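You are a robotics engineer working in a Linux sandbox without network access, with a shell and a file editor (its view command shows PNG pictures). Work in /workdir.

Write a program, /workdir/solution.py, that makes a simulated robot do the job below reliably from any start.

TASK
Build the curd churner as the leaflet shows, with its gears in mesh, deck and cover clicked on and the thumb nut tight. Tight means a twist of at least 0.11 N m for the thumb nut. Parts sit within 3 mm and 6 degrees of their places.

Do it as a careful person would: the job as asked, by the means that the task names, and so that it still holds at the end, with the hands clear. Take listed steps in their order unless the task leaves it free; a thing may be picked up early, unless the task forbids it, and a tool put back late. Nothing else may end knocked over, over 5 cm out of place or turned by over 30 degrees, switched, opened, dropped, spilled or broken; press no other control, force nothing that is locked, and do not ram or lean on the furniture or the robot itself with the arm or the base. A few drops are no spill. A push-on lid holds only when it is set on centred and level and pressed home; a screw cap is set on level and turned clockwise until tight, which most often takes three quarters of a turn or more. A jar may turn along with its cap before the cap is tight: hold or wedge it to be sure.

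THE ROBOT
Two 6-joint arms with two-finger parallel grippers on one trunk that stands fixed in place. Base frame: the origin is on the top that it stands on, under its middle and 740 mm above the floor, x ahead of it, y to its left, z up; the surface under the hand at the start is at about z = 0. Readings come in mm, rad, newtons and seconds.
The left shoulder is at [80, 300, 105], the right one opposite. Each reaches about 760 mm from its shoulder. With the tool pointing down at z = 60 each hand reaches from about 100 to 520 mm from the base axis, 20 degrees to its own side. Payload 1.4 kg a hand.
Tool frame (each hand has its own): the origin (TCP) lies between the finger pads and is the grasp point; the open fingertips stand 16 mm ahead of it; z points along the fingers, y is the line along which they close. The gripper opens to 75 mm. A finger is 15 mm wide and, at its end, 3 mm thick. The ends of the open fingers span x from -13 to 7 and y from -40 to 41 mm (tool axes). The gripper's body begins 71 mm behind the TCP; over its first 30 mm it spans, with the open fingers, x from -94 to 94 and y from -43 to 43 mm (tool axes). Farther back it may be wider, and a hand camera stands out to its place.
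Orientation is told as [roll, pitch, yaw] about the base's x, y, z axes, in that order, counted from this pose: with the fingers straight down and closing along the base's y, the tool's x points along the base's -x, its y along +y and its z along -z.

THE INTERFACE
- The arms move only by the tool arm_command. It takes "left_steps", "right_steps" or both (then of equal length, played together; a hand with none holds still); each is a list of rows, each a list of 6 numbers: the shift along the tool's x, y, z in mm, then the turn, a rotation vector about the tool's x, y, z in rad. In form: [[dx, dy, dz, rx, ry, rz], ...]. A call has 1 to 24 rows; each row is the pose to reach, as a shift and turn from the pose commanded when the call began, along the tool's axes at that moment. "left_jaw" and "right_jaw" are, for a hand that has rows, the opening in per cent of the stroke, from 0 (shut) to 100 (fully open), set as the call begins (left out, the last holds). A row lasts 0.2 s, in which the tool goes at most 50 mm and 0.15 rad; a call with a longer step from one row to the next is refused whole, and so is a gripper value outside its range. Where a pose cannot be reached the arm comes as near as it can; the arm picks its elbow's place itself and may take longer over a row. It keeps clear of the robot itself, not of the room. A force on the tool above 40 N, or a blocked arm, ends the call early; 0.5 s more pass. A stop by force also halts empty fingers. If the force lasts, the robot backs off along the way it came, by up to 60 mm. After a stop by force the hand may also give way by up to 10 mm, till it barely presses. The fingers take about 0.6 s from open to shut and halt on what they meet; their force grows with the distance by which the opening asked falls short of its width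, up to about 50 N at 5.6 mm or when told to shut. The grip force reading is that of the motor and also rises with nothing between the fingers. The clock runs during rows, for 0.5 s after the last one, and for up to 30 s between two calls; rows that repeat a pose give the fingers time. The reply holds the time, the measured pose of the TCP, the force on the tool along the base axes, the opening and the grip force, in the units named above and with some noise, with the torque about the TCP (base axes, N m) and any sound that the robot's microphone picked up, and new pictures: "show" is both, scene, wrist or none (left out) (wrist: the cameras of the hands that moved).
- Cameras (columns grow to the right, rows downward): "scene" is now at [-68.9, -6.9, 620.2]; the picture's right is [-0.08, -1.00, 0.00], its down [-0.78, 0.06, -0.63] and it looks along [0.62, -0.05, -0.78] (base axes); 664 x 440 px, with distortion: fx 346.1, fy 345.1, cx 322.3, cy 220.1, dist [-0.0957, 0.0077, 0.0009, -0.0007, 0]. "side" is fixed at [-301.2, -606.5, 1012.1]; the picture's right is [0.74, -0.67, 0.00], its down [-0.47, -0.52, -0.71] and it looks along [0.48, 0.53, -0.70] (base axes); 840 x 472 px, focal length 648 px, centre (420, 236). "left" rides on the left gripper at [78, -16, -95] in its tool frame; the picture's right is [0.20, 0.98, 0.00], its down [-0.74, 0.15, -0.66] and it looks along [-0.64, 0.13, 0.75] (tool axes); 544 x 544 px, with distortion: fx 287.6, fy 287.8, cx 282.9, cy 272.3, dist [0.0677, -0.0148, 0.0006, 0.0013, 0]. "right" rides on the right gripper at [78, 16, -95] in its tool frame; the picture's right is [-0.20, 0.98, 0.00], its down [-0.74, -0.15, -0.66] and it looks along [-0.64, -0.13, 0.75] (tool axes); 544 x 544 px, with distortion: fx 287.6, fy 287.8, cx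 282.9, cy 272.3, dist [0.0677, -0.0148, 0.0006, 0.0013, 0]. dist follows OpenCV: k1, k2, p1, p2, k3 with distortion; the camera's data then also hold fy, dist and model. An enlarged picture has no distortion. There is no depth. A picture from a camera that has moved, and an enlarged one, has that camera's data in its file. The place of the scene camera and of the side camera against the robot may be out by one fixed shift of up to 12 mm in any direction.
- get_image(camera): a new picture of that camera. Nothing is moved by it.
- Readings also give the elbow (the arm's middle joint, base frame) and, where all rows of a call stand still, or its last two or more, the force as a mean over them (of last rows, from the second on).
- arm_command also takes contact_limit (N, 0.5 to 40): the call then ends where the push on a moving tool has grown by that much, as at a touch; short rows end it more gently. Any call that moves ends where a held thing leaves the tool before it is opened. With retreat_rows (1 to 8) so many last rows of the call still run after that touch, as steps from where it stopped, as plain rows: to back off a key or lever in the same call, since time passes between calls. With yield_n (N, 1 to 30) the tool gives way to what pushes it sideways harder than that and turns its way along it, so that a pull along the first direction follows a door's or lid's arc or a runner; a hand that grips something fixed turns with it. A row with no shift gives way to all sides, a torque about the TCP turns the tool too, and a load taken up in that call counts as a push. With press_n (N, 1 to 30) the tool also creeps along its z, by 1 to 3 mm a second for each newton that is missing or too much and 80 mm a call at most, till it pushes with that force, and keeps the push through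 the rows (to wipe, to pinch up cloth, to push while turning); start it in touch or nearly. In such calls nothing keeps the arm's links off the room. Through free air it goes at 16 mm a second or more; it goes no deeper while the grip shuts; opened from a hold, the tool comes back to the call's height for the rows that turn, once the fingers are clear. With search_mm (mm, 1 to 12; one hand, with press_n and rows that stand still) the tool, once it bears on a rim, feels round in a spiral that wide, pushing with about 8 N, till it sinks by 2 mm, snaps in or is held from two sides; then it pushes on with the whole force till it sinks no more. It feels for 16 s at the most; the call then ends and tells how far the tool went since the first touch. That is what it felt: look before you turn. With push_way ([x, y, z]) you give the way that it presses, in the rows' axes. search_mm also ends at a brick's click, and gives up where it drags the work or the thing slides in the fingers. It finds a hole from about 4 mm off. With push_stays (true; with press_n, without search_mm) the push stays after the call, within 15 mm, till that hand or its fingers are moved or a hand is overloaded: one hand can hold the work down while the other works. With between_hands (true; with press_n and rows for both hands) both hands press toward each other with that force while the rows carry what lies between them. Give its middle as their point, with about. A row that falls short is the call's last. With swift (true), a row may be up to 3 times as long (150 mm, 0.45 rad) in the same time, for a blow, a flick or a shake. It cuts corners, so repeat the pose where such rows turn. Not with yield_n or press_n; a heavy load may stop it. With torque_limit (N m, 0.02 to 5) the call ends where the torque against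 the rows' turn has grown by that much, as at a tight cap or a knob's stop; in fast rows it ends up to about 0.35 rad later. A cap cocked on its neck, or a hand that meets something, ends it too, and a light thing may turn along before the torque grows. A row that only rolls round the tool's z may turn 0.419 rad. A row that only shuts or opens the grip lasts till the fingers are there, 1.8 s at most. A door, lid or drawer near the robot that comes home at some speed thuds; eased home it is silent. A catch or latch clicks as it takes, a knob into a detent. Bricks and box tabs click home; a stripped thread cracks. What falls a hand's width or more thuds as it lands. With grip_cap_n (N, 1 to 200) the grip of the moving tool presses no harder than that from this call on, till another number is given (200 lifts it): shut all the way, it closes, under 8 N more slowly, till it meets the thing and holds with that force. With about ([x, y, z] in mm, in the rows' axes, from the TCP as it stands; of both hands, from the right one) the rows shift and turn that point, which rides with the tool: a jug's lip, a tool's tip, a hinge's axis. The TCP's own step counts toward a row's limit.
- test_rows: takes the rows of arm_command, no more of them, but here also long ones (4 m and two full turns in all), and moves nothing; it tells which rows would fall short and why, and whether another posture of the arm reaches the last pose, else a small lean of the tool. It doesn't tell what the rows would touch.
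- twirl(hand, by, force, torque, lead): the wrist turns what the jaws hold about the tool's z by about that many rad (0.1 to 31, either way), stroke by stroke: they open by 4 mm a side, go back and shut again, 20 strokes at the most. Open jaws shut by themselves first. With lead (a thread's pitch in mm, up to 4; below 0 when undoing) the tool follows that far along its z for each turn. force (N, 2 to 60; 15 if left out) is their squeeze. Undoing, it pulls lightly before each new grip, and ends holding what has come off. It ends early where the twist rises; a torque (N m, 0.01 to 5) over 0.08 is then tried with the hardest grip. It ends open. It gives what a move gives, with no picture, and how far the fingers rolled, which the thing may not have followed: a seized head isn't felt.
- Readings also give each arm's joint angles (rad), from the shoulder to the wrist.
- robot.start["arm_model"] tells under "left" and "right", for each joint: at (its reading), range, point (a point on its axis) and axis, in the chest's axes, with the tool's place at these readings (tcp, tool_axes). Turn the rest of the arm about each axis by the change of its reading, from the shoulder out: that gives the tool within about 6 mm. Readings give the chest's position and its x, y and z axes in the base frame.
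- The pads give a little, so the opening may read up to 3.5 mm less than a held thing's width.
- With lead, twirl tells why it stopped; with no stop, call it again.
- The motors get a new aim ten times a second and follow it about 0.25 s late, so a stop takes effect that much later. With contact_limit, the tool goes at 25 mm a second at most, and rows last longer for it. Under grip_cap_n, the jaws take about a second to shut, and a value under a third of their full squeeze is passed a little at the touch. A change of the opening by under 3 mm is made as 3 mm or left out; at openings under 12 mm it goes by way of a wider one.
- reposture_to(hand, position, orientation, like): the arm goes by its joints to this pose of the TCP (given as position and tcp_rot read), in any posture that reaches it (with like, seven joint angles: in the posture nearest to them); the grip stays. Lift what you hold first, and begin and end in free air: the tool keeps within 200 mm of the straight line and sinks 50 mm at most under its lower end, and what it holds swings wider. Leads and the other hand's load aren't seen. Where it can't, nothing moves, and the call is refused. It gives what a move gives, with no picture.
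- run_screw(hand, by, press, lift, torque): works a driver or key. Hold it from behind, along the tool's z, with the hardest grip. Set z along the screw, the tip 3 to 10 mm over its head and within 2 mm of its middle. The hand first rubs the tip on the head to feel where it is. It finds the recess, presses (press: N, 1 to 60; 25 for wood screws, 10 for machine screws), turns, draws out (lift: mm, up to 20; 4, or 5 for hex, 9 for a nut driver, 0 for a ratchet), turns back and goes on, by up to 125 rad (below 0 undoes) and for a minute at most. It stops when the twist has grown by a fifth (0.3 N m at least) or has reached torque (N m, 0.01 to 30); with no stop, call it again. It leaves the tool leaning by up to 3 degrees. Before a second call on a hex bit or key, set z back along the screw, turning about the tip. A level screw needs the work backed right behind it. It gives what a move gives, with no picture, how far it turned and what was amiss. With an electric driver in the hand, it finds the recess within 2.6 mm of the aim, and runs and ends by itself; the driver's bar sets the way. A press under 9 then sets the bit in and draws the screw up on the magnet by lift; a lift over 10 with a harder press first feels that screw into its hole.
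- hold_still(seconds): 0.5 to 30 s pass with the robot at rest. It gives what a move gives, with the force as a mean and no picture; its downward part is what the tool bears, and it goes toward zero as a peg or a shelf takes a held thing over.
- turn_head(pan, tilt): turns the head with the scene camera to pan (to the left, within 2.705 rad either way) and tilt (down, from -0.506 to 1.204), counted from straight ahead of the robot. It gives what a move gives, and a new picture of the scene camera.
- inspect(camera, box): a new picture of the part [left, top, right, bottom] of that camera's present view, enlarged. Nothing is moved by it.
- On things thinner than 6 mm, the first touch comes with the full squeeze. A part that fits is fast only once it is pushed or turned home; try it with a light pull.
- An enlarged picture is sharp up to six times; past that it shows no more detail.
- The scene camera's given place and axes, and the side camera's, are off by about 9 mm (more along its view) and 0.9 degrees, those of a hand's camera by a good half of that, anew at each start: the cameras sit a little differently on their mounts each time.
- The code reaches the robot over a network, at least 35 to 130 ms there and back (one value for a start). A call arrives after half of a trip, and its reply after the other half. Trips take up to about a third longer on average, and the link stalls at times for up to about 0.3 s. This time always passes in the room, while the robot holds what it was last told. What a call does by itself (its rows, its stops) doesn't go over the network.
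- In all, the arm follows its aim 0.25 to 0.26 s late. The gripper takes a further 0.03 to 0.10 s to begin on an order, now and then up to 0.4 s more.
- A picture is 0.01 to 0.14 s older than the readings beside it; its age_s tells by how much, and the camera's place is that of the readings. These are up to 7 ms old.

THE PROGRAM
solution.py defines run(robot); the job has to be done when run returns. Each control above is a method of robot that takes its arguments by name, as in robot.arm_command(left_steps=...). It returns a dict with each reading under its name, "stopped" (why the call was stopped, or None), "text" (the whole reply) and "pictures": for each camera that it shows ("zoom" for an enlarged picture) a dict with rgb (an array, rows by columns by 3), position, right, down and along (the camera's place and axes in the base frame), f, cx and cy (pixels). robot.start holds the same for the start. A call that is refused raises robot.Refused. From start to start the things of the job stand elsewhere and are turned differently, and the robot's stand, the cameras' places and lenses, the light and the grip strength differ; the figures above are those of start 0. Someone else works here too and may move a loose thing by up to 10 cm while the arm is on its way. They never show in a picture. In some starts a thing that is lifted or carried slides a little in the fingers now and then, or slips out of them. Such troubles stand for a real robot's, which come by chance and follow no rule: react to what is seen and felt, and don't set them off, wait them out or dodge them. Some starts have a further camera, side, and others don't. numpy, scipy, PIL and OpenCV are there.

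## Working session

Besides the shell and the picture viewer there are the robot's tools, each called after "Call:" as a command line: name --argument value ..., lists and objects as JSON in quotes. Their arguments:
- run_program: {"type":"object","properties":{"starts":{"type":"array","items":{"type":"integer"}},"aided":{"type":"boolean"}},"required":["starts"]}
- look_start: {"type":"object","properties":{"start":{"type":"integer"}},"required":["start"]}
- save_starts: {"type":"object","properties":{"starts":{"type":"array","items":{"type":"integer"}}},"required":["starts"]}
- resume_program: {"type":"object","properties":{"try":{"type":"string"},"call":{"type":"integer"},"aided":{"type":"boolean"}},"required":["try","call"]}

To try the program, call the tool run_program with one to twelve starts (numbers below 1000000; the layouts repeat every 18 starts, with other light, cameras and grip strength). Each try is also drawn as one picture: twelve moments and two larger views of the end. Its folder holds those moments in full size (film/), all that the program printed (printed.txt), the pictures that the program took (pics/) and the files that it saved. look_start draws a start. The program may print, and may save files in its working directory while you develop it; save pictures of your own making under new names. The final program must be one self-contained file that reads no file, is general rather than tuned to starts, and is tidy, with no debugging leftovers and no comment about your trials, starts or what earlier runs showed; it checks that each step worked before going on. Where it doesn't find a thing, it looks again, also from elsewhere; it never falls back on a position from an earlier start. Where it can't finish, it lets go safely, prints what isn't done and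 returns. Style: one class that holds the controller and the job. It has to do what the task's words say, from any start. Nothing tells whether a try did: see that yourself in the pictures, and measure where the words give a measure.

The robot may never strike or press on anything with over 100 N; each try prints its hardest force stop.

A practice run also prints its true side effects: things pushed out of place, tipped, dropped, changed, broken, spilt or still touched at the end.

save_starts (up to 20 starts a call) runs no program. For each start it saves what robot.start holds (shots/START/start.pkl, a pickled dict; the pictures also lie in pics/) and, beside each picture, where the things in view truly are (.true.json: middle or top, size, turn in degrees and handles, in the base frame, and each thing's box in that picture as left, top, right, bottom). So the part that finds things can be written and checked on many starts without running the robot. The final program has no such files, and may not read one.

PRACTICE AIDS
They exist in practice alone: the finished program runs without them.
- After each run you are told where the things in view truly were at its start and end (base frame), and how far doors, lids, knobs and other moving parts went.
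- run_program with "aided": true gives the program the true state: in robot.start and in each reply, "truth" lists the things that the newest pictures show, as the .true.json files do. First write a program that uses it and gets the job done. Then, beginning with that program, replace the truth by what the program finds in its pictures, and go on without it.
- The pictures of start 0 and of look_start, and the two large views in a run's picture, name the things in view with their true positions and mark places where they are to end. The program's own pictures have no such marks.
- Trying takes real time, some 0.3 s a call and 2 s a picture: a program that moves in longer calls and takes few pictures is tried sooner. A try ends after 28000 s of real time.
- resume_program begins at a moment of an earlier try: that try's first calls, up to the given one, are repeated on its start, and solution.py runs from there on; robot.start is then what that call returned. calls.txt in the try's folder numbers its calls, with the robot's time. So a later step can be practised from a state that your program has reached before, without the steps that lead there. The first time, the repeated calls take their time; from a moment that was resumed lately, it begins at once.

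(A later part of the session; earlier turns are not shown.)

```bash
cd /workdir && cat vis.py kin.py
```

```text
import cv2
import numpy as np
from types import SimpleNamespace as Record
from scipy.spatial.transform import Rotation

X, Y, Z = np.eye(3)


def turn(vector):
    return cv2.Rodrigues(np.asarray(vector, float).reshape(3, 1))[0]


def rotvec(matrix):
    return Rotation.from_matrix(matrix[:3, :3]).as_rotvec()


def frame(place=(0, 0, 0), axes=None):
    pose = np.eye(4)
    pose[:3, 3] = place
    if axes is not None:
        pose[:3, :3] = axes
    return pose


def spin(vector, about=(0, 0, 0)):
    axes = turn(vector)
    return frame(about - axes @ about, axes)


def inverse(pose):
    return frame(-pose[:3, :3].T @ pose[:3, 3], pose[:3, :3].T)


def carry(pose, points):
    return np.asarray(points, float) @ pose[:3, :3].T + pose[:3, 3]


def offset(pose, origin):
    """Shift and turn, along the outer axes, that lead from origin to pose."""
    return np.r_[pose[:3, 3] - origin[:3, 3], rotvec(pose[:3, :3] @ origin[:3, :3].T)]


def nudged(pose, step):
    return frame(pose[:3, 3] + step[:3], turn(step[3:]) @ pose[:3, :3])


def unit(vector):
    return vector / (np.linalg.norm(vector, axis=-1, keepdims=True) + 1e-12)


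def ring(radius, z, n=36, at=(0, 0), phase=0.0):
    angle = phase + np.arange(n) * 2 * np.pi / n
    return np.c_[at[0] + radius * np.cos(angle), at[1] + radius * np.sin(angle), np.full(n, z)]


def lathe(profile, **how):
    return [ring(radius, z, **how) for radius, z in profile]


def rounded(half_x, half_y, radius, z, at=(0, 0)):
    angle = (np.arange(4)[:, None] + np.linspace(0, 1, 8)).ravel() * np.pi / 2
    corner = np.repeat([[1, 1], [-1, 1], [-1, -1], [1, -1]], 8, axis=0) * [half_x - radius, half_y - radius]
    return np.c_[at + corner + radius * np.c_[np.cos(angle), np.sin(angle)], np.full(32, z)]


def teeth(count, flank, z, phase=0.0):
    """Outline of a gear; flank lists (radius, half width) of a tooth from root to tip."""
    radius, half = np.array(flank, float).T
    side = np.arcsin(half / radius)
    angle = (phase + np.arange(count)[:, None] * 2 * np.pi / count + np.r_[-side, side[::-1]]).ravel()
    radius = np.tile(np.r_[radius, radius[::-1]], count)
    return np.c_[radius * np.cos(angle), radius * np.sin(angle), np.full(len(angle), z)]


def mesh(solids, clear=()):
    """Triangles and edges of lofted solids. A solid of one ring is a mark, such as the mouth of a hole."""
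    points, faces, opaque = [], [], []
    for index, rings in enumerate(list(solids) + list(clear)):
        first, n = len(points), len(rings[0])
        points += list(np.concatenate(rings)) + [rings[0].mean(0), rings[-1].mean(0)]
        here, ahead = first + np.arange(n), first + (np.arange(n) + 1) % n
        top = n * (len(rings) - 1)
        new = [np.c_[here + top, ahead + top, np.full(n, len(points) - 1)]]
        if top:
            new.append(np.c_[ahead, here, np.full(n, len(points) - 2)])
        for low in range(0, top, n):
            new += [np.c_[here + low, ahead + low, ahead + low + n], np.c_[here + low, ahead + low + n, here + low + n]]
        faces += new
        opaque += [index < len(solids) and top > 0] * n * len(new)
    points, faces = np.array(points), np.concatenate(faces)
    corners = points[faces]
    normals = unit(np.cross(corners[:, 1] - corners[:, 0], corners[:, 2] - corners[:, 0]))
    beside = {}
    for index, (a, b, c) in enumerate(faces.tolist()):
        for pair in ((a, b), (b, c), (c, a)):
            beside.setdefault((min(pair), max(pair)), []).append(index)
    edges = np.array([pair + (near[0], near[-1]) for pair, near in beside.items()])
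    bend = np.where(edges[:, 2] == edges[:, 3], -1, (normals[edges[:, 2]] * normals[edges[:, 3]]).sum(1))
    keep = bend < 0.9999
    return Record(points=points, faces=faces, normals=normals, opaque=np.array(opaque),
                  edges=edges[keep], sharp=bend[keep] < 0.72)


def as_view(picture, rig=None):
    """A picture made ready for measuring: brightness and two colour channels on a log scale."""
    tone = np.log(picture['rgb'].astype(np.float32) + 16)
    tone = tone @ np.float32([[1 / 3, 0.8, 0.4], [1 / 3, -0.8, 0.4], [1 / 3, 0, -0.8]])
    left, _, right = np.linalg.svd(np.array([picture[name] for name in ('right', 'down', 'along')]).T)
    read = frame(picture['position'], left @ right)
    return Record(rgb=picture['rgb'], tone=tone, f=picture['f'], centre=np.array([picture['cx'], picture['cy']]),
                  size=np.array(tone.shape[1::-1]), read=read, rig=rig or Record(pose=read, guess=read, info=None))


def project(view, points):
    local = carry(inverse(view.rig.pose), points)
    return view.centre + view.f * local[..., :2] / np.maximum(local[..., 2:], 1)


def hidden(eye, points, bodies, slack=0.5):
    """Which points the bodies hide from the eye."""
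    rays, covered = (points - eye).astype(np.float32), np.zeros(len(points), bool)
    length = np.linalg.norm(rays, axis=1)
    for body in bodies:
        corner = (carry(body.pose, body.shape.points) - eye).astype(np.float32)
        middle = (corner.min(0) + corner.max(0)) / 2
        near = np.linalg.norm(np.cross(rays, middle), axis=1) / length < np.linalg.norm(corner - middle, axis=1).max()
        a, b, c = corner[body.shape.faces[body.shape.opaque]].transpose(1, 0, 2)
        sides = np.stack([np.cross(b, a), np.cross(c, b), np.cross(a, c)])
        volume = (sides[0] * c).sum(1)
        sides, volume = sides[:, volume > 1e-3], volume[volume > 1e-3]
        near &= ~covered
        if near.any() and len(volume):
            share = sides @ rays[near].T
            ahead = share.sum(0) * (1 - slack / length[near]) > volume[:, None]
            covered[near] = ((share.min(0) > 0) & ahead).any(0)
    return covered


def outline(view, body, others=(), spacing=5.0):
    """Samples of the edges of a body that a view shows: points and directions in the body's frame."""
    shape = body.shape
    eye = carry(inverse(body.pose), view.rig.pose[:3, 3])
    front = (shape.normals * (eye - shape.points[shape.faces[:, 0]])).sum(1) > 0
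    one, two = front[shape.edges[:, 2]], front[shape.edges[:, 3]]
    shown = (one != two) | (shape.sharp & one)
    edges, rim = shape.edges[shown], (one != two)[shown]
    pixels = project(view, carry(body.pose, shape.points))
    length = np.linalg.norm(pixels[edges[:, 1]] - pixels[edges[:, 0]], axis=1).clip(1e-6, 4000)
    total = np.cumsum(length)
    marks = np.arange(spacing / 2, total[-1] if len(total) else 0, spacing)
    which = np.searchsorted(total, marks)
    part = 1 - (total[which] - marks) / length[which]
    start, way = shape.points[edges[which, 0]], shape.points[edges[which, 1]] - shape.points[edges[which, 0]]
    points = start + part[:, None] * way
    world = carry(body.pose, points)
    pixels = project(view, world)
    keep = ((pixels > 4) & (pixels < view.size - 5)).all(1) & ((world - view.rig.pose[:3, 3]) @ view.rig.pose[:3, 2] > 20)
    keep[keep] = ~hidden(view.rig.pose[:3, 3], world[keep], [body, *(other for other in others if other is not body)])
    return Record(points=points[keep], ways=unit(way[keep]), rim=rim[which][keep],
                  ends=edges[which, :2][keep], part=part[keep])


def edge_pixels(view, pose, samples):
    world = carry(pose, samples.points)
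    pixels = project(view, world)
    along = unit(project(view, world + 0.01 * samples.ways @ pose[:3, :3].T) - pixels)
    return pixels, np.c_[-along[:, 1], along[:, 0]]


def edge_offsets(view, pixels, normals, reach):
    """For each sample: how far along its normal the picture has an edge, and how clear that edge is."""
    steps = np.arange(-np.ceil(2 * reach) - 2, np.ceil(2 * reach) + 2.1)
    along = np.c_[normals[:, 1], -normals[:, 0]]
    profile = 0
    for slide in (-2, -1, 0, 1, 2):
        spots = (pixels + slide * along)[:, None] + steps[:, None] * normals[:, None] - 0.5
        profile = profile + cv2.remap(view.tone, spots.astype(np.float32), None, cv2.INTER_LINEAR,
                                      borderMode=cv2.BORDER_REPLICATE) / 5
    profile = cv2.GaussianBlur(profile, (5, 1), 0.8)
    slope = np.linalg.norm(profile[:, 2:] - profile[:, :-2], axis=2)
    before, middle, after = slope[:, :-2], slope[:, 1:-1], slope[:, 2:]
    clear = middle ** 2 / (middle ** 2 + 0.04 ** 2)
    merit = ((middle >= before) & (middle > after)) * clear * middle ** 0.3 * np.exp(-0.5 * (steps[2:-2] / reach) ** 2)
    rows, best = np.arange(len(pixels)), merit.argmax(1)
    before, middle, after = before[rows, best], middle[rows, best], after[rows, best]
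    fine = 0.5 * (before - after) / np.minimum(before - 2 * middle + after, -1e-6)
    return steps[2:-2][best] + fine.clip(-0.5, 0.5), clear[rows, best] * (merit[rows, best] > 0)


def spread(shift, angle):
    """Information matrix for a pose known to so many mm and degrees (one number, or one for each axis)."""
    return np.diag(np.r_[np.ones(3) * shift, np.ones(3) * np.radians(angle)] ** -2.0)


def settle(views, bodies, reaches, blinds=(), spacing=5.0):
    """Fit the poses of the bodies and cameras that have a prior to the edges in the views.

    Views of one camera share a rig. Returns the information matrix of each fitted pose."""
    rigs = list({id(view.rig): view.rig for view in views}.values())
    loose = [thing for thing in rigs + list(bodies) if thing.info is not None]
    slot = {id(thing): slice(6 * index, 6 * index + 6) for index, thing in enumerate(loose)}
    samples = {}
    for turn_, reach in enumerate(reaches):
        rows = []
        for view in views:
            for body in bodies:
                if turn_ % 3 == 0:
                    samples[id(view), id(body)] = outline(view, body, [*bodies, *blinds], spacing)
                found = samples[id(view), id(body)]
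                if len(found.points):
                    rows.append(edge_rows(view, body, found, reach, slot))
        matrix, pull = np.zeros((6 * len(loose),) * 2), np.zeros(6 * len(loose))
        for thing in loose:
            matrix[slot[id(thing)], slot[id(thing)]] = thing.info
            pull[slot[id(thing)]] = -thing.info @ offset(thing.pose, thing.guess)
        step, total = np.zeros(len(pull)), matrix
        if rows:
            slopes, gaps, weights, scales = (np.concatenate(column) for column in zip(*rows))
            for width in (1.2, 0.8, 0.6):
                weighted = slopes.T * (weights * spacing / 20 / (1 + ((gaps - slopes @ step) / (width * scales)) ** 2) ** 2)
                total = matrix + weighted @ slopes
                step = np.linalg.solve(total, pull + weighted @ gaps)
        for thing in loose:
            thing.pose = nudged(thing.pose, step[slot[id(thing)]])
    doubt = np.linalg.inv(total)
    for thing in loose:
        thing.doubt = doubt[slot[id(thing)], slot[id(thing)]]


def edge_rows(view, body, samples, reach, slot):
    """Least-squares rows, in mm, that draw the samples of a body onto the edges of a view."""
    camera = view.rig.pose
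    world = carry(body.pose, samples.points)
    local = carry(inverse(camera), world)
    grain = local[:, 2] / view.f
    pixels, normals = edge_pixels(view, body.pose, samples)
    span = max(1.3, min(reach / np.median(grain), 25))
    gaps, clear = edge_offsets(view, pixels, normals, span)
    push = np.c_[normals, -(normals * local[:, :2]).sum(1) / local[:, 2]] @ camera[:3, :3].T
    slopes = np.zeros((len(gaps), 6 * len(slot)))
    for thing, sign in ((body, 1), (view.rig, -1)):
        if id(thing) in slot:
            slopes[:, slot[id(thing)]] += sign * np.c_[push, np.cross(world - thing.pose[:3, 3], push)]
    return slopes, gaps * grain, clear / ((0.5 * grain) ** 2 + 0.15 ** 2), span * grain


def agreement(view, body, others=(), spacing=4.0):
    """The share of a body's visible edges that the picture bears out, and how many samples there were."""
    samples = outline(view, body, others, spacing)
    if not len(samples.points):
        return 0.0, 0
    grain = np.linalg.norm(body.pose[:3, 3] - view.rig.pose[:3, 3]) / view.f
    span = max(1.2, 0.3 / grain)
    gaps, clear = edge_offsets(view, *edge_pixels(view, body.pose, samples), 1.5 * span)
    return float(np.mean(clear * np.exp(-0.5 * (gaps / (0.7 * span)) ** 2))), len(gaps)
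from vis import *

JOINTS = [0, 1, 3, 4, 5, 6]
ZEROS, BASE, MOUNT, PLAY, FLEX, LOCAL = (slice(first, first + 6) for first in range(0, 36, 6))
ERROR_SIZES = np.r_[0.02, 0.02, 0.02, 0.04, 0.04, 0.05,
                    10, 10, 4, 0.015, 0.015, 0.001,
                    4, 4, 4, 0.008, 0.008, 0.008,
                    0.003, 0.0005, 0.0005, 0.001, 0.001, 0.001,
                    0.002, 0.002, 0.002, 0.012, 0.012, 0.012,
                    0.0015, 0.0015, 0.0015, 0.002, 0.002, 0.002]


def new_arm(start, hand):
    """An arm's geometry, with the estimate of how it differs from its readings."""
    model, chest = start['arm_model'][hand], np.array(start['chest position'])
    left, _, right = np.linalg.svd(np.array(model['tool_axes']).T)
    arm = Record(hand=hand, at=np.array(model['at'])[JOINTS], limits=np.array(model['range'])[JOINTS].T,
                 points=np.array(model['point'])[JOINTS] + chest, axes=unit(np.array(model['axis'])[JOINTS]),
                 tool=frame(model['tcp'] + chest, left @ right),
                 errors=np.zeros(len(ERROR_SIZES)), doubt=np.diag(ERROR_SIZES ** 2), ways=np.zeros(6))
    across, ahead, roll = arm.axes[1], unit(np.cross(arm.axes[5], arm.axes[1])), arm.axes[5]
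    wrist = arm.points[5] + roll * ((arm.points[4] - arm.points[5]) @ roll)
    arm.wrist = carry(inverse(arm.tool), wrist)
    arm.lengths = np.linalg.norm(np.cross(np.diff([*arm.points[1:4], wrist], axis=0), across), axis=1)
    arm.shoulder = np.array([np.linalg.norm((arm.points[1] - arm.points[0])[:2]), arm.points[1, 2]])
    ahead *= np.sign(ahead @ np.cross(across, Z))
    arm.signs = np.sign((arm.axes * [Z, across, across, across, ahead, arm.tool[:3, 2]]).sum(1))
    arm.zeros = arm.at - arm.signs * link_angles(arm, arm.tool)
    return arm


def link_angles(arm, tools):
    """The angles between the links that bring the tool to the given poses; nan where they are out of reach."""
    wrist = tools[..., :3, :3] @ arm.wrist + tools[..., :3, 3] - [*arm.points[0, :2], arm.shoulder[1]]
    out, along, back = unit(wrist * [1, 1, 0]), tools[..., :3, 2], -tools[..., :3, 0]
    across = np.cross(Z, out)
    ahead = unit(np.cross(along, across))
    link = np.cross(across, ahead)
    upper, fore, last = arm.lengths
    span = wrist - arm.shoulder[0] * out - last * link
    length = np.linalg.norm(span, axis=-1)

    def angle(one, other, axis):
        return np.arctan2((np.cross(one, other) * axis).sum(-1), (one * other).sum(-1))

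    with np.errstate(invalid='ignore'):
        rise = np.arccos((length ** 2 + upper ** 2 - fore ** 2) / (2 * length * upper))
        fall = np.arccos((length ** 2 + fore ** 2 - upper ** 2) / (2 * length * fore))
    slope = angle(out, span, across)
    return np.stack([angle(X, out, Z), slope - rise, rise + fall, angle(out, ahead, across) - slope - fall,
                     angle(link, along, ahead), angle(ahead, back, along)], -1)


def joints_for(arm, tools):
    return arm.zeros + arm.signs * link_angles(arm, tools)


def chain(arm, joints):
    """The tool's pose at these joint angles, and a point on each joint's axis with its direction."""
    pose, points, axes = np.eye(4), [], []
    for point, axis, angle in zip(arm.points, arm.axes, joints - arm.at):
        points.append(carry(pose, point))
        axes.append(pose[:3, :3] @ axis)
        pose = pose @ spin(axis * angle, point)
    return pose @ arm.tool, np.array(points), np.array(axes)


def weight_torques(arm, joints):
    """Roughly what each joint bears of the arm's weight, in N m."""
    tool, points, axes = chain(arm, joints)
    masses = np.array([0, 1.2, 1.0, 0.4, 0.4, 0.7])
    middles = np.array([points[0], points[1:3].mean(0), points[2:4].mean(0), *points[4:], carry(tool, [-40, 0, -90])])
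    return np.array([masses[joint:] @ np.cross(middles[joint:] - points[joint], -9.81e-3 * Z) @ axes[joint]
                     for joint in range(6)])


def joint_errors(arm, joints, ways):
    errors = arm.errors
    return errors[ZEROS] + errors[PLAY] * ways + errors[FLEX] * weight_torques(arm, joints) + errors[LOCAL]


def base_shift(arm):
    return frame(arm.errors[BASE][:3]) @ spin(arm.errors[BASE][3:], arm.points[0])


def true_tool(arm, joints):
    return base_shift(arm) @ chain(arm, joints + joint_errors(arm, joints, arm.ways))[0]


def true_mount(arm):
    return nudged(arm.mount, arm.errors[MOUNT])


def readings_for(arm, tools, near):
    """The joint readings at which the tool truly has these poses, with the errors as they are near a posture."""
    return joints_for(arm, inverse(base_shift(arm)) @ tools) - joint_errors(arm, near, arm.ways)


def camera_slopes(arm, joints):
    """The hand camera's true pose, and how it changes with each of the arm's errors."""
    tool, points, axes = chain(arm, joints + joint_errors(arm, joints, arm.ways))
    camera = tool @ true_mount(arm)
    by_joint = np.r_[np.cross(axes, camera[:3, 3] - points).T, axes.T]
    by_base = np.eye(6)
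    by_base[:3, 3:] = np.cross(np.eye(3), camera[:3, 3] - points[0]).T
    slopes = np.c_[by_joint, by_base, np.kron(np.eye(2), tool[:3, :3]), by_joint * arm.ways,
                   by_joint * weight_torques(arm, joints), by_joint]
    return base_shift(arm) @ camera, slopes


def learn(arm, slopes, change, doubt):
    """Take in that a quantity with these slopes was found changed by so much, with so much doubt left."""
    before = slopes @ arm.doubt @ slopes.T
    gain = arm.doubt @ slopes.T @ np.linalg.inv(before)
    arm.errors = arm.errors + gain @ change
    arm.doubt = arm.doubt + gain @ (doubt - before) @ gain.T


def forget(arm, travel):
    """What was learnt about one posture fades as the joints travel (rad)."""
    kept = np.ones(len(ERROR_SIZES))
    kept[LOCAL] = np.exp(-travel / 0.6)
    arm.errors = arm.errors * kept
    arm.doubt = arm.doubt * np.outer(kept, kept) + np.diag((1 - kept ** 2) * ERROR_SIZES ** 2)
```

```bash
cd /workdir && cat shapes.py find.py job.py
```

```text
from kin import *

BOARD_TOP = 9.0
PINS = [(-20.2, 18.0), (-20.2, -18.0)]
POST = (14.0, 0.0)
FINGER = np.array([(-55, 7.5, -64, 2.6, 22), (-45, 7.4, -54.3, 2, 19.9), (-12.4, 7.05, -25.8, 0, 6.65),
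                   (3.7, 6.9, -15.3, 0, 4), (15.2, 6.1, -4.9, 0, 2.55)])


def slab(x0, x1, half, heights):
    return [np.array([[x1, half, z], [x0, half, z], [x0, -half, z], [x1, -half, z]], float) for z in heights]


def square(profile):
    return lathe([(half * 2 ** 0.5, z) for half, z in profile], n=4, phase=np.pi / 4)


def block(half, low, high, corner=None, at=(0, 0), wall=0.0):
    """An upright prism that the hands keep clear of; a round one unless a corner radius is given."""
    half = np.ones(2) * half
    return [*at, *half, half.min() if corner is None else corner, low, high, wall]


def kind(name, shape, blocks, **traits):
    """What is known of a kind of thing.

    colour, patch, mark: its colour, how large a patch of it may look (mm2), and the middle of that patch;
    looks: in how many turns it is sought standing, and after what turn it looks the same;
    tilts, lying: how it may lean on the board's edge (degrees), and how it may lie, with the turns sought;
    grips: where it may be held, as x, width, and the lowest and highest z."""
    usual = dict(name=name, shape=shape, blocks=np.array(blocks), hull=shape.points, tilts=(), lying=(), grips=())
    return Record(**{**usual, **traits})


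def beater_blades():
    side = np.array([(2, 4.6), (13, 4.6), (15.1, 5.5), (16, 7.6), (16, 28.2), (15.6, 29.2), (14.7, 30.1), (2, 36.3)])
    faces = [np.c_[side[:, 0], np.full(len(side), y), side[:, 1]] for y in (1, -1)]
    return [[face @ turn(Z * quarter * np.pi / 2).T for face in faces] for quarter in range(4)]


BOARD = kind('board', mesh([slab(-380, 380, 150, (-BOARD_TOP, 0))]), [block((380, 150), -BOARD_TOP, 0, 0)])
JAR = kind('jar',
           mesh([[rounded(53, 49, 23, z) for z in (0, 6.5)]]
                + [lathe([(2.9, 8), (2.9, 19.7), (1.8, 21.3)], n=16, at=pin) for pin in PINS],
                [[rounded(50.5, 46.5, 20.6, 70)], [rounded(48.1, 44.1, 18.2, 70)]]),
           [block((53, 49), 0, 8, 23), block((50.5, 46.5), 0, 70, 20.6, wall=2.4)],
           colour='teal', patch=(600, 4e4), mark=(0, 0, 6), looks=(48, 2 * np.pi))
BEATER = kind('beater',
              mesh([lathe([(7.55, 0), (7.55, 17.6), (5, 18.6)], n=24), lathe([(4.1, 18.6), (4.1, 67)], n=24),
                    square([(2.85, 67), (2.85, 81.5), (1.36, 84)]), *beater_blades()]),
              [block(7.55, 0, 18), block((16, 1), 4.6, 33), block((1, 16), 4.6, 33), block(4.1, 0, 84)],
              colour='white', patch=(130, 3000), mark=(0, 0, 28), looks=(6, np.pi / 2), grips=[(0, 8.2, 42, 67)],
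              lying=[(turn(Y * np.pi / 2) @ turn(Z * roll), 36) for roll in (0, np.pi / 4)])
DECK = kind('deck',
            mesh([[rounded(54 - inset, 50 - inset, 24 - inset, z)
                   for inset, z in ((0, 0), (0, 30.3), (2.7, 30.3), (2.7, 10.6))],
                  lathe([(3.93, 10.6), (3.93, 56.8), (3.2, 57.6), (3.2, 66.5)], n=24, at=POST),
                  *([ring(4.25, 10.6, at=pin)] for pin in PINS)]),
            [block((54, 50), 0, 10.6, 24), block((54, 50), 0, 30.3, 24, wall=2.7), block(4, 0, 66.5, at=POST)],
            colour='teal', patch=(3000, 4e4), mark=(0, 0, 15), looks=(48, 2 * np.pi), grips=[(POST[0], 7.9, 30, 57)])
SMALL_GEAR = kind('small gear',
                  mesh([[teeth(12, [(9.8, 1.58), (12, 1.4), (14, 0.54)], z) for z in (0, 8)],
                        lathe([(7.5, 8), (7.5, 17)]), square([(3.05, 17)])]),
                  [block(14, 0, 8), block(7.5, 0, 17)], colour='yellow', patch=(80, 2200),
                  mark=(0, 0, 8), looks=(9, np.pi / 2), tilts=(20, 36), grips=[(0, 15, 9, 17)])
BIG_GEAR = kind('big gear',
                mesh([[teeth(26, [(23.8, 1.59), (26, 1.39), (28, 0.53)], z) for z in (0, 8)],
                      lathe([(9, 8), (9, 34.3)]), lathe([(7.7, 34.3), (7.7, 45.3)], n=6, phase=np.pi / 6),
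                      [ring(4.2, 45.3)]]),
                [block(28, 0, 8), block(9, 0, 45.3)], colour='orange', patch=(700, 6000),
                mark=(0, 0, 10), looks=(10, 10 * np.pi / 26), tilts=(11, 19), grips=[(0, 18, 16, 34)])
COVER = kind('cover',
             mesh([lathe([(15, 8.2), (15, 18), (9.7, 18), (9.7, 8.2)], at=POST)], 
                  [[rounded(54, 50, 24, z) for z in (5.2, 8.2)]]),
             [block((54, 50), 0, 8.2, 24), block(15, 0, 18, at=POST)], colour='teal', patch=(400, 4e4),
             hull=np.r_[rounded(51, 47, 21, 0), rounded(54, 50, 24, 8.2), ring(15, 18, at=POST)],
             mark=(*POST, 14), looks=(48, 2 * np.pi), grips=[(POST[0], 30, 9.2, 18)])
CRANK = kind('crank',
             mesh([lathe([(12, 0), (12, 10.8)]), [ring(7.94, 10.8, 6, phase=np.pi / 6)], slab(10, 48, 5.9, (0, 5.8)),
                   lathe([(9, 0), (9, 6.9), (6.4, 9.3), (6.6, 11.3), (9.3, 15.4), (9.3, 26.2), (8.3, 28.1),
                          (5.9, 28.9)], at=(52.1, 0))]),
             [block(12, 0, 10.8), block((26, 6), 0, 5.8, 0, (26, 0)), block(9.3, 0, 29, at=(52.1, 0))],
             colour='orange', patch=(150, 1400), mark=(52.1, 0, 16), looks=(48, 2 * np.pi), tilts=(12,),
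             lying=[(turn(X * side * np.pi / 2), 36) for side in (1, -1)],
             grips=[(0, 24, 1.5, 10.8), (52.1, 18.6, 13, 27)])
NUT = kind('thumb nut', mesh([lathe([(13, 0), (13, 12.6), (11, 14.6)])]), [block(13, 0, 14.6)],
           colour='teal', patch=(250, 1600), mark=(0, 0, 8), looks=(1, 0), tilts=(20, 36),
           lying=[(turn(Y * np.pi / 2), 18)], grips=[(0, 26, 3, 13)])


def fingers(opening, rows=FINGER[1:]):
    """The two fingers in the tool's frame."""
    rings = [np.array([[near, opening / 2 + inner, z], [near, opening / 2 + outer, z],
                       [far, opening / 2 + outer, z], [far, opening / 2 + inner, z]])
             for z, near, far, inner, outer in rows]
    return mesh([rings, [(corners * [1, -1, 1])[::-1] for corners in rings]])


def tube(start, end, radius):
    """A round rod between two points."""
    along = unit(end - start)
    across = unit(np.cross(along, X if abs(along[0]) < 0.9 else Y))
    pose = frame(start, np.c_[across, np.cross(along, across), along])
    return [carry(pose, points) for points in lathe([(radius, 0), (radius, np.linalg.norm(end - start))], n=10)]


HOUSING = mesh([slab(-94, 15, 48, (-90, -54)), tube(np.array([-44, 0, -200.0]), np.array([-44, 0, -90.0]), 42)])
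BRACKET = mesh([slab(0, 60, 22, (-135, -100)), slab(58, 98, 36, (-120, -76))])


def limbs(arm):
    """An arm's links, roughly, in the base frame."""
    tool, points, _ = chain(arm, arm.joints)
    stations = [points[0] * [1, 1, 0], points[0] + 75 * Z, *points[1:4], carry(tool, arm.wrist)]
    return mesh([tube(start - 25 * unit(end - start), end + 25 * unit(end - start), 48)
                 for start, end in zip(stations, stations[1:])])
from shapes import *


def body(kind, pose, info=None):
    """A thing in the picture; with an information matrix, fits may move it from this pose."""
    return Record(kind=kind, shape=kind.shape, pose=pose, guess=pose, info=info)


def blind(shape, pose=np.eye(4)):
    """Something that only hides things."""
    return Record(shape=shape, pose=pose, info=None)


def loosen(thing, shift, angle, about=None):
    """Let fits move a thing by about so many mm and degrees, the turns being about the given point."""
    lever = np.eye(6)
    if about is not None:
        lever[:3, 3:] = np.cross(np.eye(3), about - thing.pose[:3, 3]).T
    thing.guess, thing.info = thing.pose, lever.T @ spread(shift, angle) @ lever
    return thing


def middle(thing):
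    return carry(thing.pose, (thing.kind.hull.min(0) + thing.kind.hull.max(0)) / 2)


def ray(view, pixel):
    return unit(view.rig.pose[:3, :3] @ np.r_[(pixel - view.centre) / view.f, 1])


def at_height(view, pixel, height):
    eye, way = view.rig.pose[:3, 3], ray(view, pixel)
    return eye + way * (height - eye[2]) / way[2]


def stitched(pictures, focal):
    """One picture out of enlarged pictures of the same camera."""
    corners = np.array([(np.array([[0, 0], picture['rgb'].shape[1::-1]]) - [picture['cx'], picture['cy']])
                        * focal / picture['f'] for picture in pictures])
    low, high = corners[:, 0].min(0), corners[:, 1].max(0)
    size = tuple((high - low).astype(int).tolist())
    total, weight = np.zeros((*size[::-1], 3), np.float32), np.zeros(size[::-1], np.float32)
    for picture, corner in zip(pictures, corners[:, 0]):
        scale = focal / picture['f']
        warp = np.c_[scale * np.eye(2), corner - low + (scale - 1) / 2]
        inside = np.pad(np.ones(np.array(picture['rgb'].shape[:2]) - 4, np.float32), 2)
        share = cv2.warpAffine(cv2.distanceTransform(inside.astype(np.uint8), cv2.DIST_C, 3) ** 2, warp, size)
        total += share[..., None] * cv2.warpAffine(picture['rgb'], warp, size, flags=cv2.INTER_CUBIC)
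        weight += share
    return dict(pictures[0], rgb=total / np.maximum(weight, 1e-6)[..., None], f=focal, cx=-low[0], cy=-low[1])


def chroma(view):
    """How red and how yellow each pixel is."""
    tone = np.log(cv2.GaussianBlur(view.rgb.astype(np.float32), (0, 0), 1.0) + 16)
    return tone[..., :2] - tone[..., 1:]


def from_above(view, image, xs, ys):
    """An image of the view, sampled on a grid at the height of the board."""
    grid = np.stack(np.meshgrid(xs, ys, [BOARD_TOP], indexing='ij'), -1)[:, :, 0]
    return cv2.remap(image, (project(view, grid) - 0.5).astype(np.float32), None, cv2.INTER_LINEAR)


def find_board(view):
    """The grey board on the wooden top, roughly, and its tint."""
    cell, best = 4.0, (-np.inf,)
    xs, ys = np.arange(100, 640, cell), np.arange(-540, 640, cell)
    tint = from_above(view, chroma(view), xs, ys)
    grey = np.float32(tint[..., 1] < np.mean(np.percentile(tint[..., 1], [15, 85]))) - 0.5
    for yaw in np.radians(np.arange(-20, 21, 2)) - np.pi / 2:
        spots = np.stack(np.meshgrid(np.arange(-60, 61), np.arange(-115, 116), [0], indexing='ij'), -1)[:, :, 0]
        beyond = (np.abs(cell * spots @ turn(Z * yaw))[..., :2] - [380, 150]).max(-1)
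        score = cv2.filter2D(grey, -1, np.float32((np.abs(beyond) < 20) * -np.sign(beyond)),
                             borderType=cv2.BORDER_CONSTANT)
        row, column = np.unravel_index(score.argmax(), score.shape)
        if score.max() > best[0]:
            best = (score.max(), frame([xs[row], ys[column], BOARD_TOP], turn(Z * yaw)))
    return body(BOARD, best[1]), np.median(tint[grey > 0], axis=0)


def colour_masks(view, grey):
    red, yellow = (chroma(view) - grey).transpose(2, 0, 1)
    orange = (red - 0.6 * yellow > 0.14) & (red > 0.24)
    bright = cv2.morphologyEx(cv2.GaussianBlur(view.tone[..., 0], (0, 0), 1.5), cv2.MORPH_TOPHAT, np.ones((45, 45))) > 0.25
    masks = {'teal': red < -0.2, 'orange': orange, 'yellow': (yellow - 0.5 * red > 0.42) & ~orange,
             'white': (np.hypot(red - 0.07, yellow - 0.125) < 0.07) | bright & (np.hypot(red, yellow) < 0.15)}
    return {name: cv2.morphologyEx(np.uint8(mask), cv2.MORPH_OPEN, np.ones((3, 3))) for name, mask in masks.items()}


def ground(board, points, inset=2.0):
    """The height of what lies under the points: the board, or the top that it lies on."""
    local = np.abs(carry(inverse(board.pose), points)[..., :2])
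    return BOARD_TOP * (local < np.array([380, 150]) - inset).all(-1)


def rest_on_ray(view, thing, pixel, board):
    """Slide a thing along a line of sight till it rests on the board or beside it."""
    around = carry(thing.pose, thing.kind.hull) - middle(thing)
    heights = -around[:, 2].min() + np.linspace(BOARD_TOP, 0, 7)
    places = np.array([at_height(view, pixel, height) for height in heights])
    points = places[:, None] + around
    touching = (points[..., 2] - ground(board, points)).min(1) < 0.8
    return frame(places[touching.argmax()] - middle(thing)) @ thing.pose


def resting_turns(kind, place, board):
    """The ways that a thing of this kind may be turned as it lies near a place."""
    def around(count, period=2 * np.pi):
        return [turn(Z * angle) for angle in np.arange(count) * period / count]

    upright = around(*kind.looks)
    turns = list(upright)
    local = carry(inverse(board.pose), place)
    for axis, half in ((0, 380), (1, 150)):
        if abs(abs(local[axis]) - half) < 1.5 * np.abs(kind.shape.points[:, :2]).max() + 5:
            edge = np.cross(Z, board.pose[:3, axis]) * np.sign(local[axis])
            turns += [turn(edge * np.radians(tilt)) @ axes for tilt in kind.tilts for axes in upright]
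    for lying, count in kind.lying:
        turns += [axes @ lying for axes in around(count)]
    return turns


def edge_maps(view, low, high, shrink):
    """For a window of a view, shrunk: how clearly each pixel is an edge in each of eight directions."""
    size = np.ceil((high - low) / shrink).astype(int)
    warp = np.c_[np.eye(2), -low].astype(float)
    window = cv2.warpAffine(view.tone, warp, tuple((size * shrink).tolist()), borderMode=cv2.BORDER_REPLICATE)
    window = cv2.GaussianBlur(cv2.resize(window, tuple(size.tolist()), interpolation=cv2.INTER_AREA), (0, 0), 0.5)
    by_x, by_y = cv2.Sobel(window, -1, 1, 0) / 8, cv2.Sobel(window, -1, 0, 1) / 8
    xx, yy, xy = (by_x ** 2).sum(2), (by_y ** 2).sum(2), (by_x * by_y).sum(2)
    angles = np.arange(8)[:, None, None] * np.pi / 4
    return np.float32((np.cos(angles) * (xx - yy) + np.sin(angles) * 2 * xy) / (xx + yy + 0.03 ** 2))


def match(view, things, reach, blinds=(), grain=1.4):
    """For each of some like guesses: how well its edges fit when shifted by up to so many mm, and that pixel shift."""
    scale = view.f / np.linalg.norm(middle(things[0]) - view.rig.pose[:3, 3])
    shrink = max(1, int(round(grain * scale)))
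    span = int(reach * scale / shrink) + 1
    wide = Record(**{**vars(view), 'centre': view.centre + span * shrink, 'size': view.size + 2 * span * shrink})
    edges = [edge_pixels(view, thing.pose, outline(wide, thing, blinds, 1.8 * shrink)) for thing in things]
    spots = np.concatenate([pixels for pixels, _ in edges] + [view.size[None] / 2] * (not len(edges[0][0])))
    low = spots.min(0).astype(int) - (span + 1) * shrink
    maps = edge_maps(view, low, spots.max(0) + (span + 2) * shrink, shrink)
    windows = np.lib.stride_tricks.sliding_window_view(maps, (2 * span + 1,) * 2, axis=(1, 2))
    results = []
    for pixels, normals in edges:
        column, row = ((pixels - low) / shrink).astype(int).T - span
        way = np.round(np.arctan2(normals[:, 1], normals[:, 0]) * 8 / np.pi).astype(int) % 8
        score = windows[way, row, column].sum(0) / (len(way) + 20)
        results.append((float(score.max()), (np.array(np.unravel_index(score.argmax(), score.shape))[::-1] - span) * shrink))
    return results


def fit_resting(view, thing, board, blinds=(), reaches=(3, 2.5, 2, 1.5, 1, 0.7)):
    """Fit a thing that lies on the board or beside it. Returns how well the view bears it out."""
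    free = thing.pose[2, 2] < 0.999
    settle([view], [loosen(thing, [5, 5, 0.3], [6, 6, 8] if free else [0.1, 0.1, 8], middle(thing))], reaches, blinds)
    thing.pose, thing.info = rest_on_ray(view, thing, project(view, middle(thing)), board), None
    return agreement(view, thing, blinds)[0]


def silhouette(view, thing, shape):
    mask = np.zeros(shape, np.uint8)
    for corners in np.round(project(view, carry(thing.pose, thing.shape.points))).astype(np.int32)[thing.shape.faces]:
        cv2.fillConvexPoly(mask, corners, 1)
    return mask


def candidates(view, kind, mask, board, blinds):
    """Fits of a kind of thing to the patches of its colour, as (agreement, body), the best first."""
    found = []
    _, _, boxes, centres = cv2.connectedComponentsWithStats(cv2.dilate(mask, np.ones((5, 5))))
    for box, centre in zip(boxes[1:], centres[1:]):
        place = at_height(view, centre, 20)
        grain = np.linalg.norm(place - view.rig.pose[:3, 3]) / view.f
        if not kind.patch[0] < box[4] * grain ** 2 < kind.patch[1]:
            continue
        guesses = [body(kind, frame(axes=axes)) for axes in resting_turns(kind, place, board)]
        for guess in guesses:
            guess.pose = rest_on_ray(view, guess, centre, board)
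            guess.pose = rest_on_ray(view, guess, centre + project(view, middle(guess))
                                     - project(view, carry(guess.pose, kind.mark)), board)
        size = np.ptp(kind.shape.points, axis=0).max()
        results = match(view, guesses, max(0.3 * size, (box[2:4].max() * grain - 0.6 * size) / 2), blinds)
        fits = []
        for index in np.argsort([-score for score, _ in results])[:6]:
            guess = guesses[index]
            guess.pose = rest_on_ray(view, guess, project(view, middle(guess)) + results[index][1], board)
            fits.append((fit_resting(view, guess, board, blinds), guess))
        found.append(max(fits, key=lambda fit: fit[0]))
    return sorted(found, key=lambda fit: -fit[0])
from find import *

DOWN = np.diag([-1.0, 1.0, -1.0])
STIFFNESS = np.array([80, 80, 80, 10, 10, 10.0])
STICTION = np.array([0.0055, 0.011, 0.008, 0.007, 0.0055, 0.0065])


class Trouble(Exception):
    """A step did not work."""


def read_pose(reply, hand):
    return frame(reply[hand + '_position'], Rotation.from_euler('xyz', reply[hand + '_tcp_rot']).as_matrix() @ DOWN)


def pointing(place, yaw=0.0, lean=0.0):
    """A tool pose with the fingers down, leaning away from the camera's side, then turned about the vertical."""
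    return frame(place, turn(Z * yaw) @ turn(-Y * lean) @ DOWN)


def raised(pose, height):
    return frame(Z * height) @ pose


class Churner:
    def __init__(self, robot):
        self.robot, self.reply, self.heard = robot, robot.start, ''
        self.arms = [new_arm(robot.start, hand) for hand in ('left', 'right')]
        self.lenses = dict(robot.start['pictures'])
        for arm in self.arms:
            arm.ordered = read_pose(robot.start, arm.hand)
            arm.mount = inverse(arm.ordered) @ as_view(self.lenses[arm.hand]).read
            arm.joints, arm.sag, arm.stick = joints_for(arm, arm.ordered), np.zeros(6), STICTION.copy()
            arm.side, arm.held = np.sign(arm.points[0, 1]), None
        self.take(robot.start)

    def take(self, reply):
        """Take in the readings of a reply."""
        self.reply = reply
        for arm in self.arms:
            joints = joints_for(arm, read_pose(reply, arm.hand))
            moved = np.where(np.abs(joints - arm.joints) > 0.003, joints - arm.joints, 0)
            arm.ways = np.where(moved != 0, np.sign(moved), arm.ways)
            forget(arm, np.linalg.norm(moved))
            arm.joints, arm.opening = joints, reply[arm.hand + '_opening']

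    def tool(self, arm):
        return true_tool(arm, arm.joints)

    def reposture(self, arm, joints):
        """Give the arm an absolute aim, so that its commanded pose is known."""
        arm.ordered = chain(arm, joints)[0]
        angles = Rotation.from_matrix(arm.ordered[:3, :3] @ DOWN).as_euler('xyz')
        self.take(self.robot.reposture_to(hand=arm.hand, position=arm.ordered[:3, 3].tolist(),
                                          orientation=angles.tolist()))

    def drive(self, arm, aims, opening=None, **options):
        """Send the joints' aims as rows. Returns why the arm stopped early, if it did."""
        poses = [arm.ordered]
        for aim in aims:
            last, step = poses[-1], offset(chain(arm, np.clip(aim, *(arm.limits + [[0.04], [-0.04]])))[0], poses[-1])
            count = int(max(np.linalg.norm(step[:3]) / 45, np.linalg.norm(step[3:]) / 0.14)) + 1
            poses += [nudged(last, step * part / count) for part in range(1, count + 1)]
        if opening is not None:
            options[arm.hand + '_jaw'] = float(np.clip(opening / 0.75, 0, 100))
        for first in range(1, len(poses), 24):
            steps = [inverse(arm.ordered) @ pose for pose in poses[first:first + 24]]
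            options[arm.hand + '_steps'] = [[*step[:3, 3].tolist(), *rotvec(step).tolist()] for step in steps]
            self.take(self.robot.arm_command(**options))
            arm.ordered = arm.ordered @ steps[-1]
            if self.reply['stopped']:
                why = self.reply['stopped']
                self.reposture(arm, arm.joints + arm.sag)
                return why

    def follow(self, arm, path, free=True, **options):
        """Lead the joints' readings along a path, making up for their sag and friction."""
        wanted, ways, aims = arm.joints, np.zeros(6), []
        for joints in path:
            moving = np.abs(joints - wanted) > 0.0012
            ways = np.where(moving, np.sign(joints - wanted), ways)
            wanted = np.where(moving, joints, wanted)
            aims.append(wanted + arm.sag + ways * arm.stick)
        stopped = self.drive(arm, aims, **options)
        if free and not stopped:
            short = np.clip(wanted - arm.joints, -0.012, 0.012) * np.abs(ways)
            arm.sag = np.clip(arm.sag + 0.3 * short, -0.05, 0.05)
            arm.stick = np.clip(arm.stick + 0.12 * short * ways, 0.4 * STICTION, 3 * STICTION)
        return stopped

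    def swing(self, arm, *stations, **options):
        """Move joint by joint through the stations, easing in and out."""
        stations = np.array([arm.joints, *stations])
        length = np.r_[0, np.cumsum(np.abs(np.diff(stations, axis=0) * [1, 1, 1, 0.8, 0.7, 0.6]).max(1) + 1e-9)]
        marks = length[-1] * (1 - np.cos(np.linspace(0, np.pi, int(length[-1] / 0.055) + 5)[1:])) / 2
        return self.follow(arm, np.array([np.interp(marks, length, column) for column in stations.T]).T, **options)

    def glide(self, arm, goal, pace=8.0, **options):
        """Move the tool straight to its true goal, by about so many mm a row."""
        start = self.tool(arm)
        step = offset(goal, start)
        count = int(max(np.linalg.norm(step[:3]), 150 * np.linalg.norm(step[3:])) / pace) + 2
        parts = np.sin(np.linspace(0, np.pi / 2, count + 1)[1:])
        path = readings_for(arm, np.array([nudged(start, step * part) for part in parts]), arm.joints)
        if np.isnan(path).any():
            raise Trouble('the %s hand cannot reach its goal' % arm.hand)
        return self.follow(arm, path, **options)

    def home_in(self, arm, goal, point, allowed=(0.5, 0.5, 1.2, 0.01, 0.01, 0.012), tries=5):
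        """Bring the tool to its goal, judged at a point in the tool's frame, by moving as few joints as serve."""
        goal = goal @ frame(point)
        for _ in range(tries):
            miss = offset(goal, self.tool(arm) @ frame(point)) / allowed
            if np.abs(miss).max() < 1:
                return True
            tool, points, axes = chain(arm, arm.joints)
            slopes = (np.c_[np.cross(axes, carry(tool, point) - points), axes] / allowed).T
            choices = []
            for code in range(1, 64):
                used = slopes * (code >> np.arange(6) & 1)
                step = np.linalg.solve(used.T @ used + 1e-6 * np.eye(6), used.T @ miss)
                if not (np.abs(step[used.any(0)]) < 0.0013).any():
                    choices.append((np.sum((miss - used @ step) ** 2) + np.sum((0.0018 * used) ** 2), code, step))
            if choices:
                self.follow(arm, [arm.joints + min(choices)[2]] * 2)
        return False

    def rest_joints(self, arm):
        return joints_for(arm, pointing([-20, 600 * arm.side, 200], 1.83 * arm.side, 0.35))

    def zoom(self, camera, sights, margin=0.0):
        """An enlarged picture around some lines of sight (camera axes), with a margin in radians."""
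        lens = self.lenses[camera]
        size = np.array(lens['rgb'].shape[1::-1])
        matrix = np.array([[lens['f'], 0, lens['cx']], [0, lens.get('fy', lens['f']), lens['cy']], [0, 0, 1]])
        flat = np.clip(sights[:, :2] / np.maximum(sights[:, 2:], 1e-3), -1.3, 1.3)
        pixels = cv2.projectPoints(np.c_[flat, np.ones(len(flat))], np.zeros(3), np.zeros(3), matrix,
                                   np.array(lens.get('dist', np.zeros(5)), float))[0][:, 0]
        low, high = pixels.min(0) - margin * lens['f'], pixels.max(0) + margin * lens['f']
        half = size * np.clip(((high - low) / size).max(), 1 / 6, 1) / 2
        centre = np.clip((low + high) / 2, half, size - half)
        return self.enlarge(camera, np.r_[centre - half, centre + half])

    def enlarge(self, camera, box):
        return self.robot.inspect(camera=camera, box=[int(round(edge)) for edge in box])['pictures']['zoom']

    def panorama(self):
        """A sharp view of the whole work top."""
        width, height = self.lenses['scene']['rgb'].shape[1::-1]
        boxes = [np.array([left, top, left + 0.3, top + 0.3]) * [width, height, width, height]
                 for top in (0.29, 0.53) for left in np.linspace(0, 0.7, 4)]
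        return as_view(stitched([self.enlarge('scene', box) for box in boxes], 1100), self.head)

    def scene_view(self, things, margin=0.03):
        points = np.concatenate([carry(thing.pose, thing.shape.points) for thing in things])
        return as_view(self.zoom('scene', carry(inverse(self.head.pose), points), margin), self.head)

    def robot_blinds(self):
        return [part for arm in self.arms for part in
                [blind(limbs(arm))] + [blind(shape, self.tool(arm)) for shape in (fingers(arm.opening, FINGER), HOUSING, BRACKET)]]

    def get_bearings(self):
        """Turn the head to the work, and set the head's camera right by the board, which gives the frame."""
        reply = self.robot.turn_head(pan=0.08, tilt=0.98)
        self.take(reply)
        self.lenses['scene'], self.head = reply['pictures']['scene'], None
        view = self.panorama()
        self.head = view.rig
        self.board, self.grey = find_board(view)
        loosen(self.head, 10, 0.9)
        loosen(self.board, [200, 200, 0.01], [0.001, 0.001, 20])
        settle([view], [self.board], (14, 12, 10, 8, 6, 5, 4, 3, 2, 1.5, 1, 1))
        self.head.info = self.board.info = None
        return view

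    def survey(self, view, kinds):
        """Find things of these kinds in a view of the work top."""
        masks, found = colour_masks(view, self.grey), []
        corners = project(view, np.array([[x, y, 10] for x, y in ((60, -470), (60, 570), (545, 570), (545, -470))]))
        area = cv2.fillConvexPoly(np.zeros(view.tone.shape[:2], np.uint8), corners.astype(np.int32), 1)
        arms = self.robot_blinds()
        for part in arms:
            area &= 1 - silhouette(view, part, area.shape)
        for kind_ in kinds:
            options = candidates(view, kind_, masks[kind_.colour] & area, self.board, found + arms)
            self.options = options
            if options:
                options[0][1].score = [round(o[0], 2) for o in options[:3]]
                found.append(options[0][1])
                area &= 1 - cv2.dilate(silhouette(view, found[-1], area.shape), np.ones((7, 7)))
        return found
```

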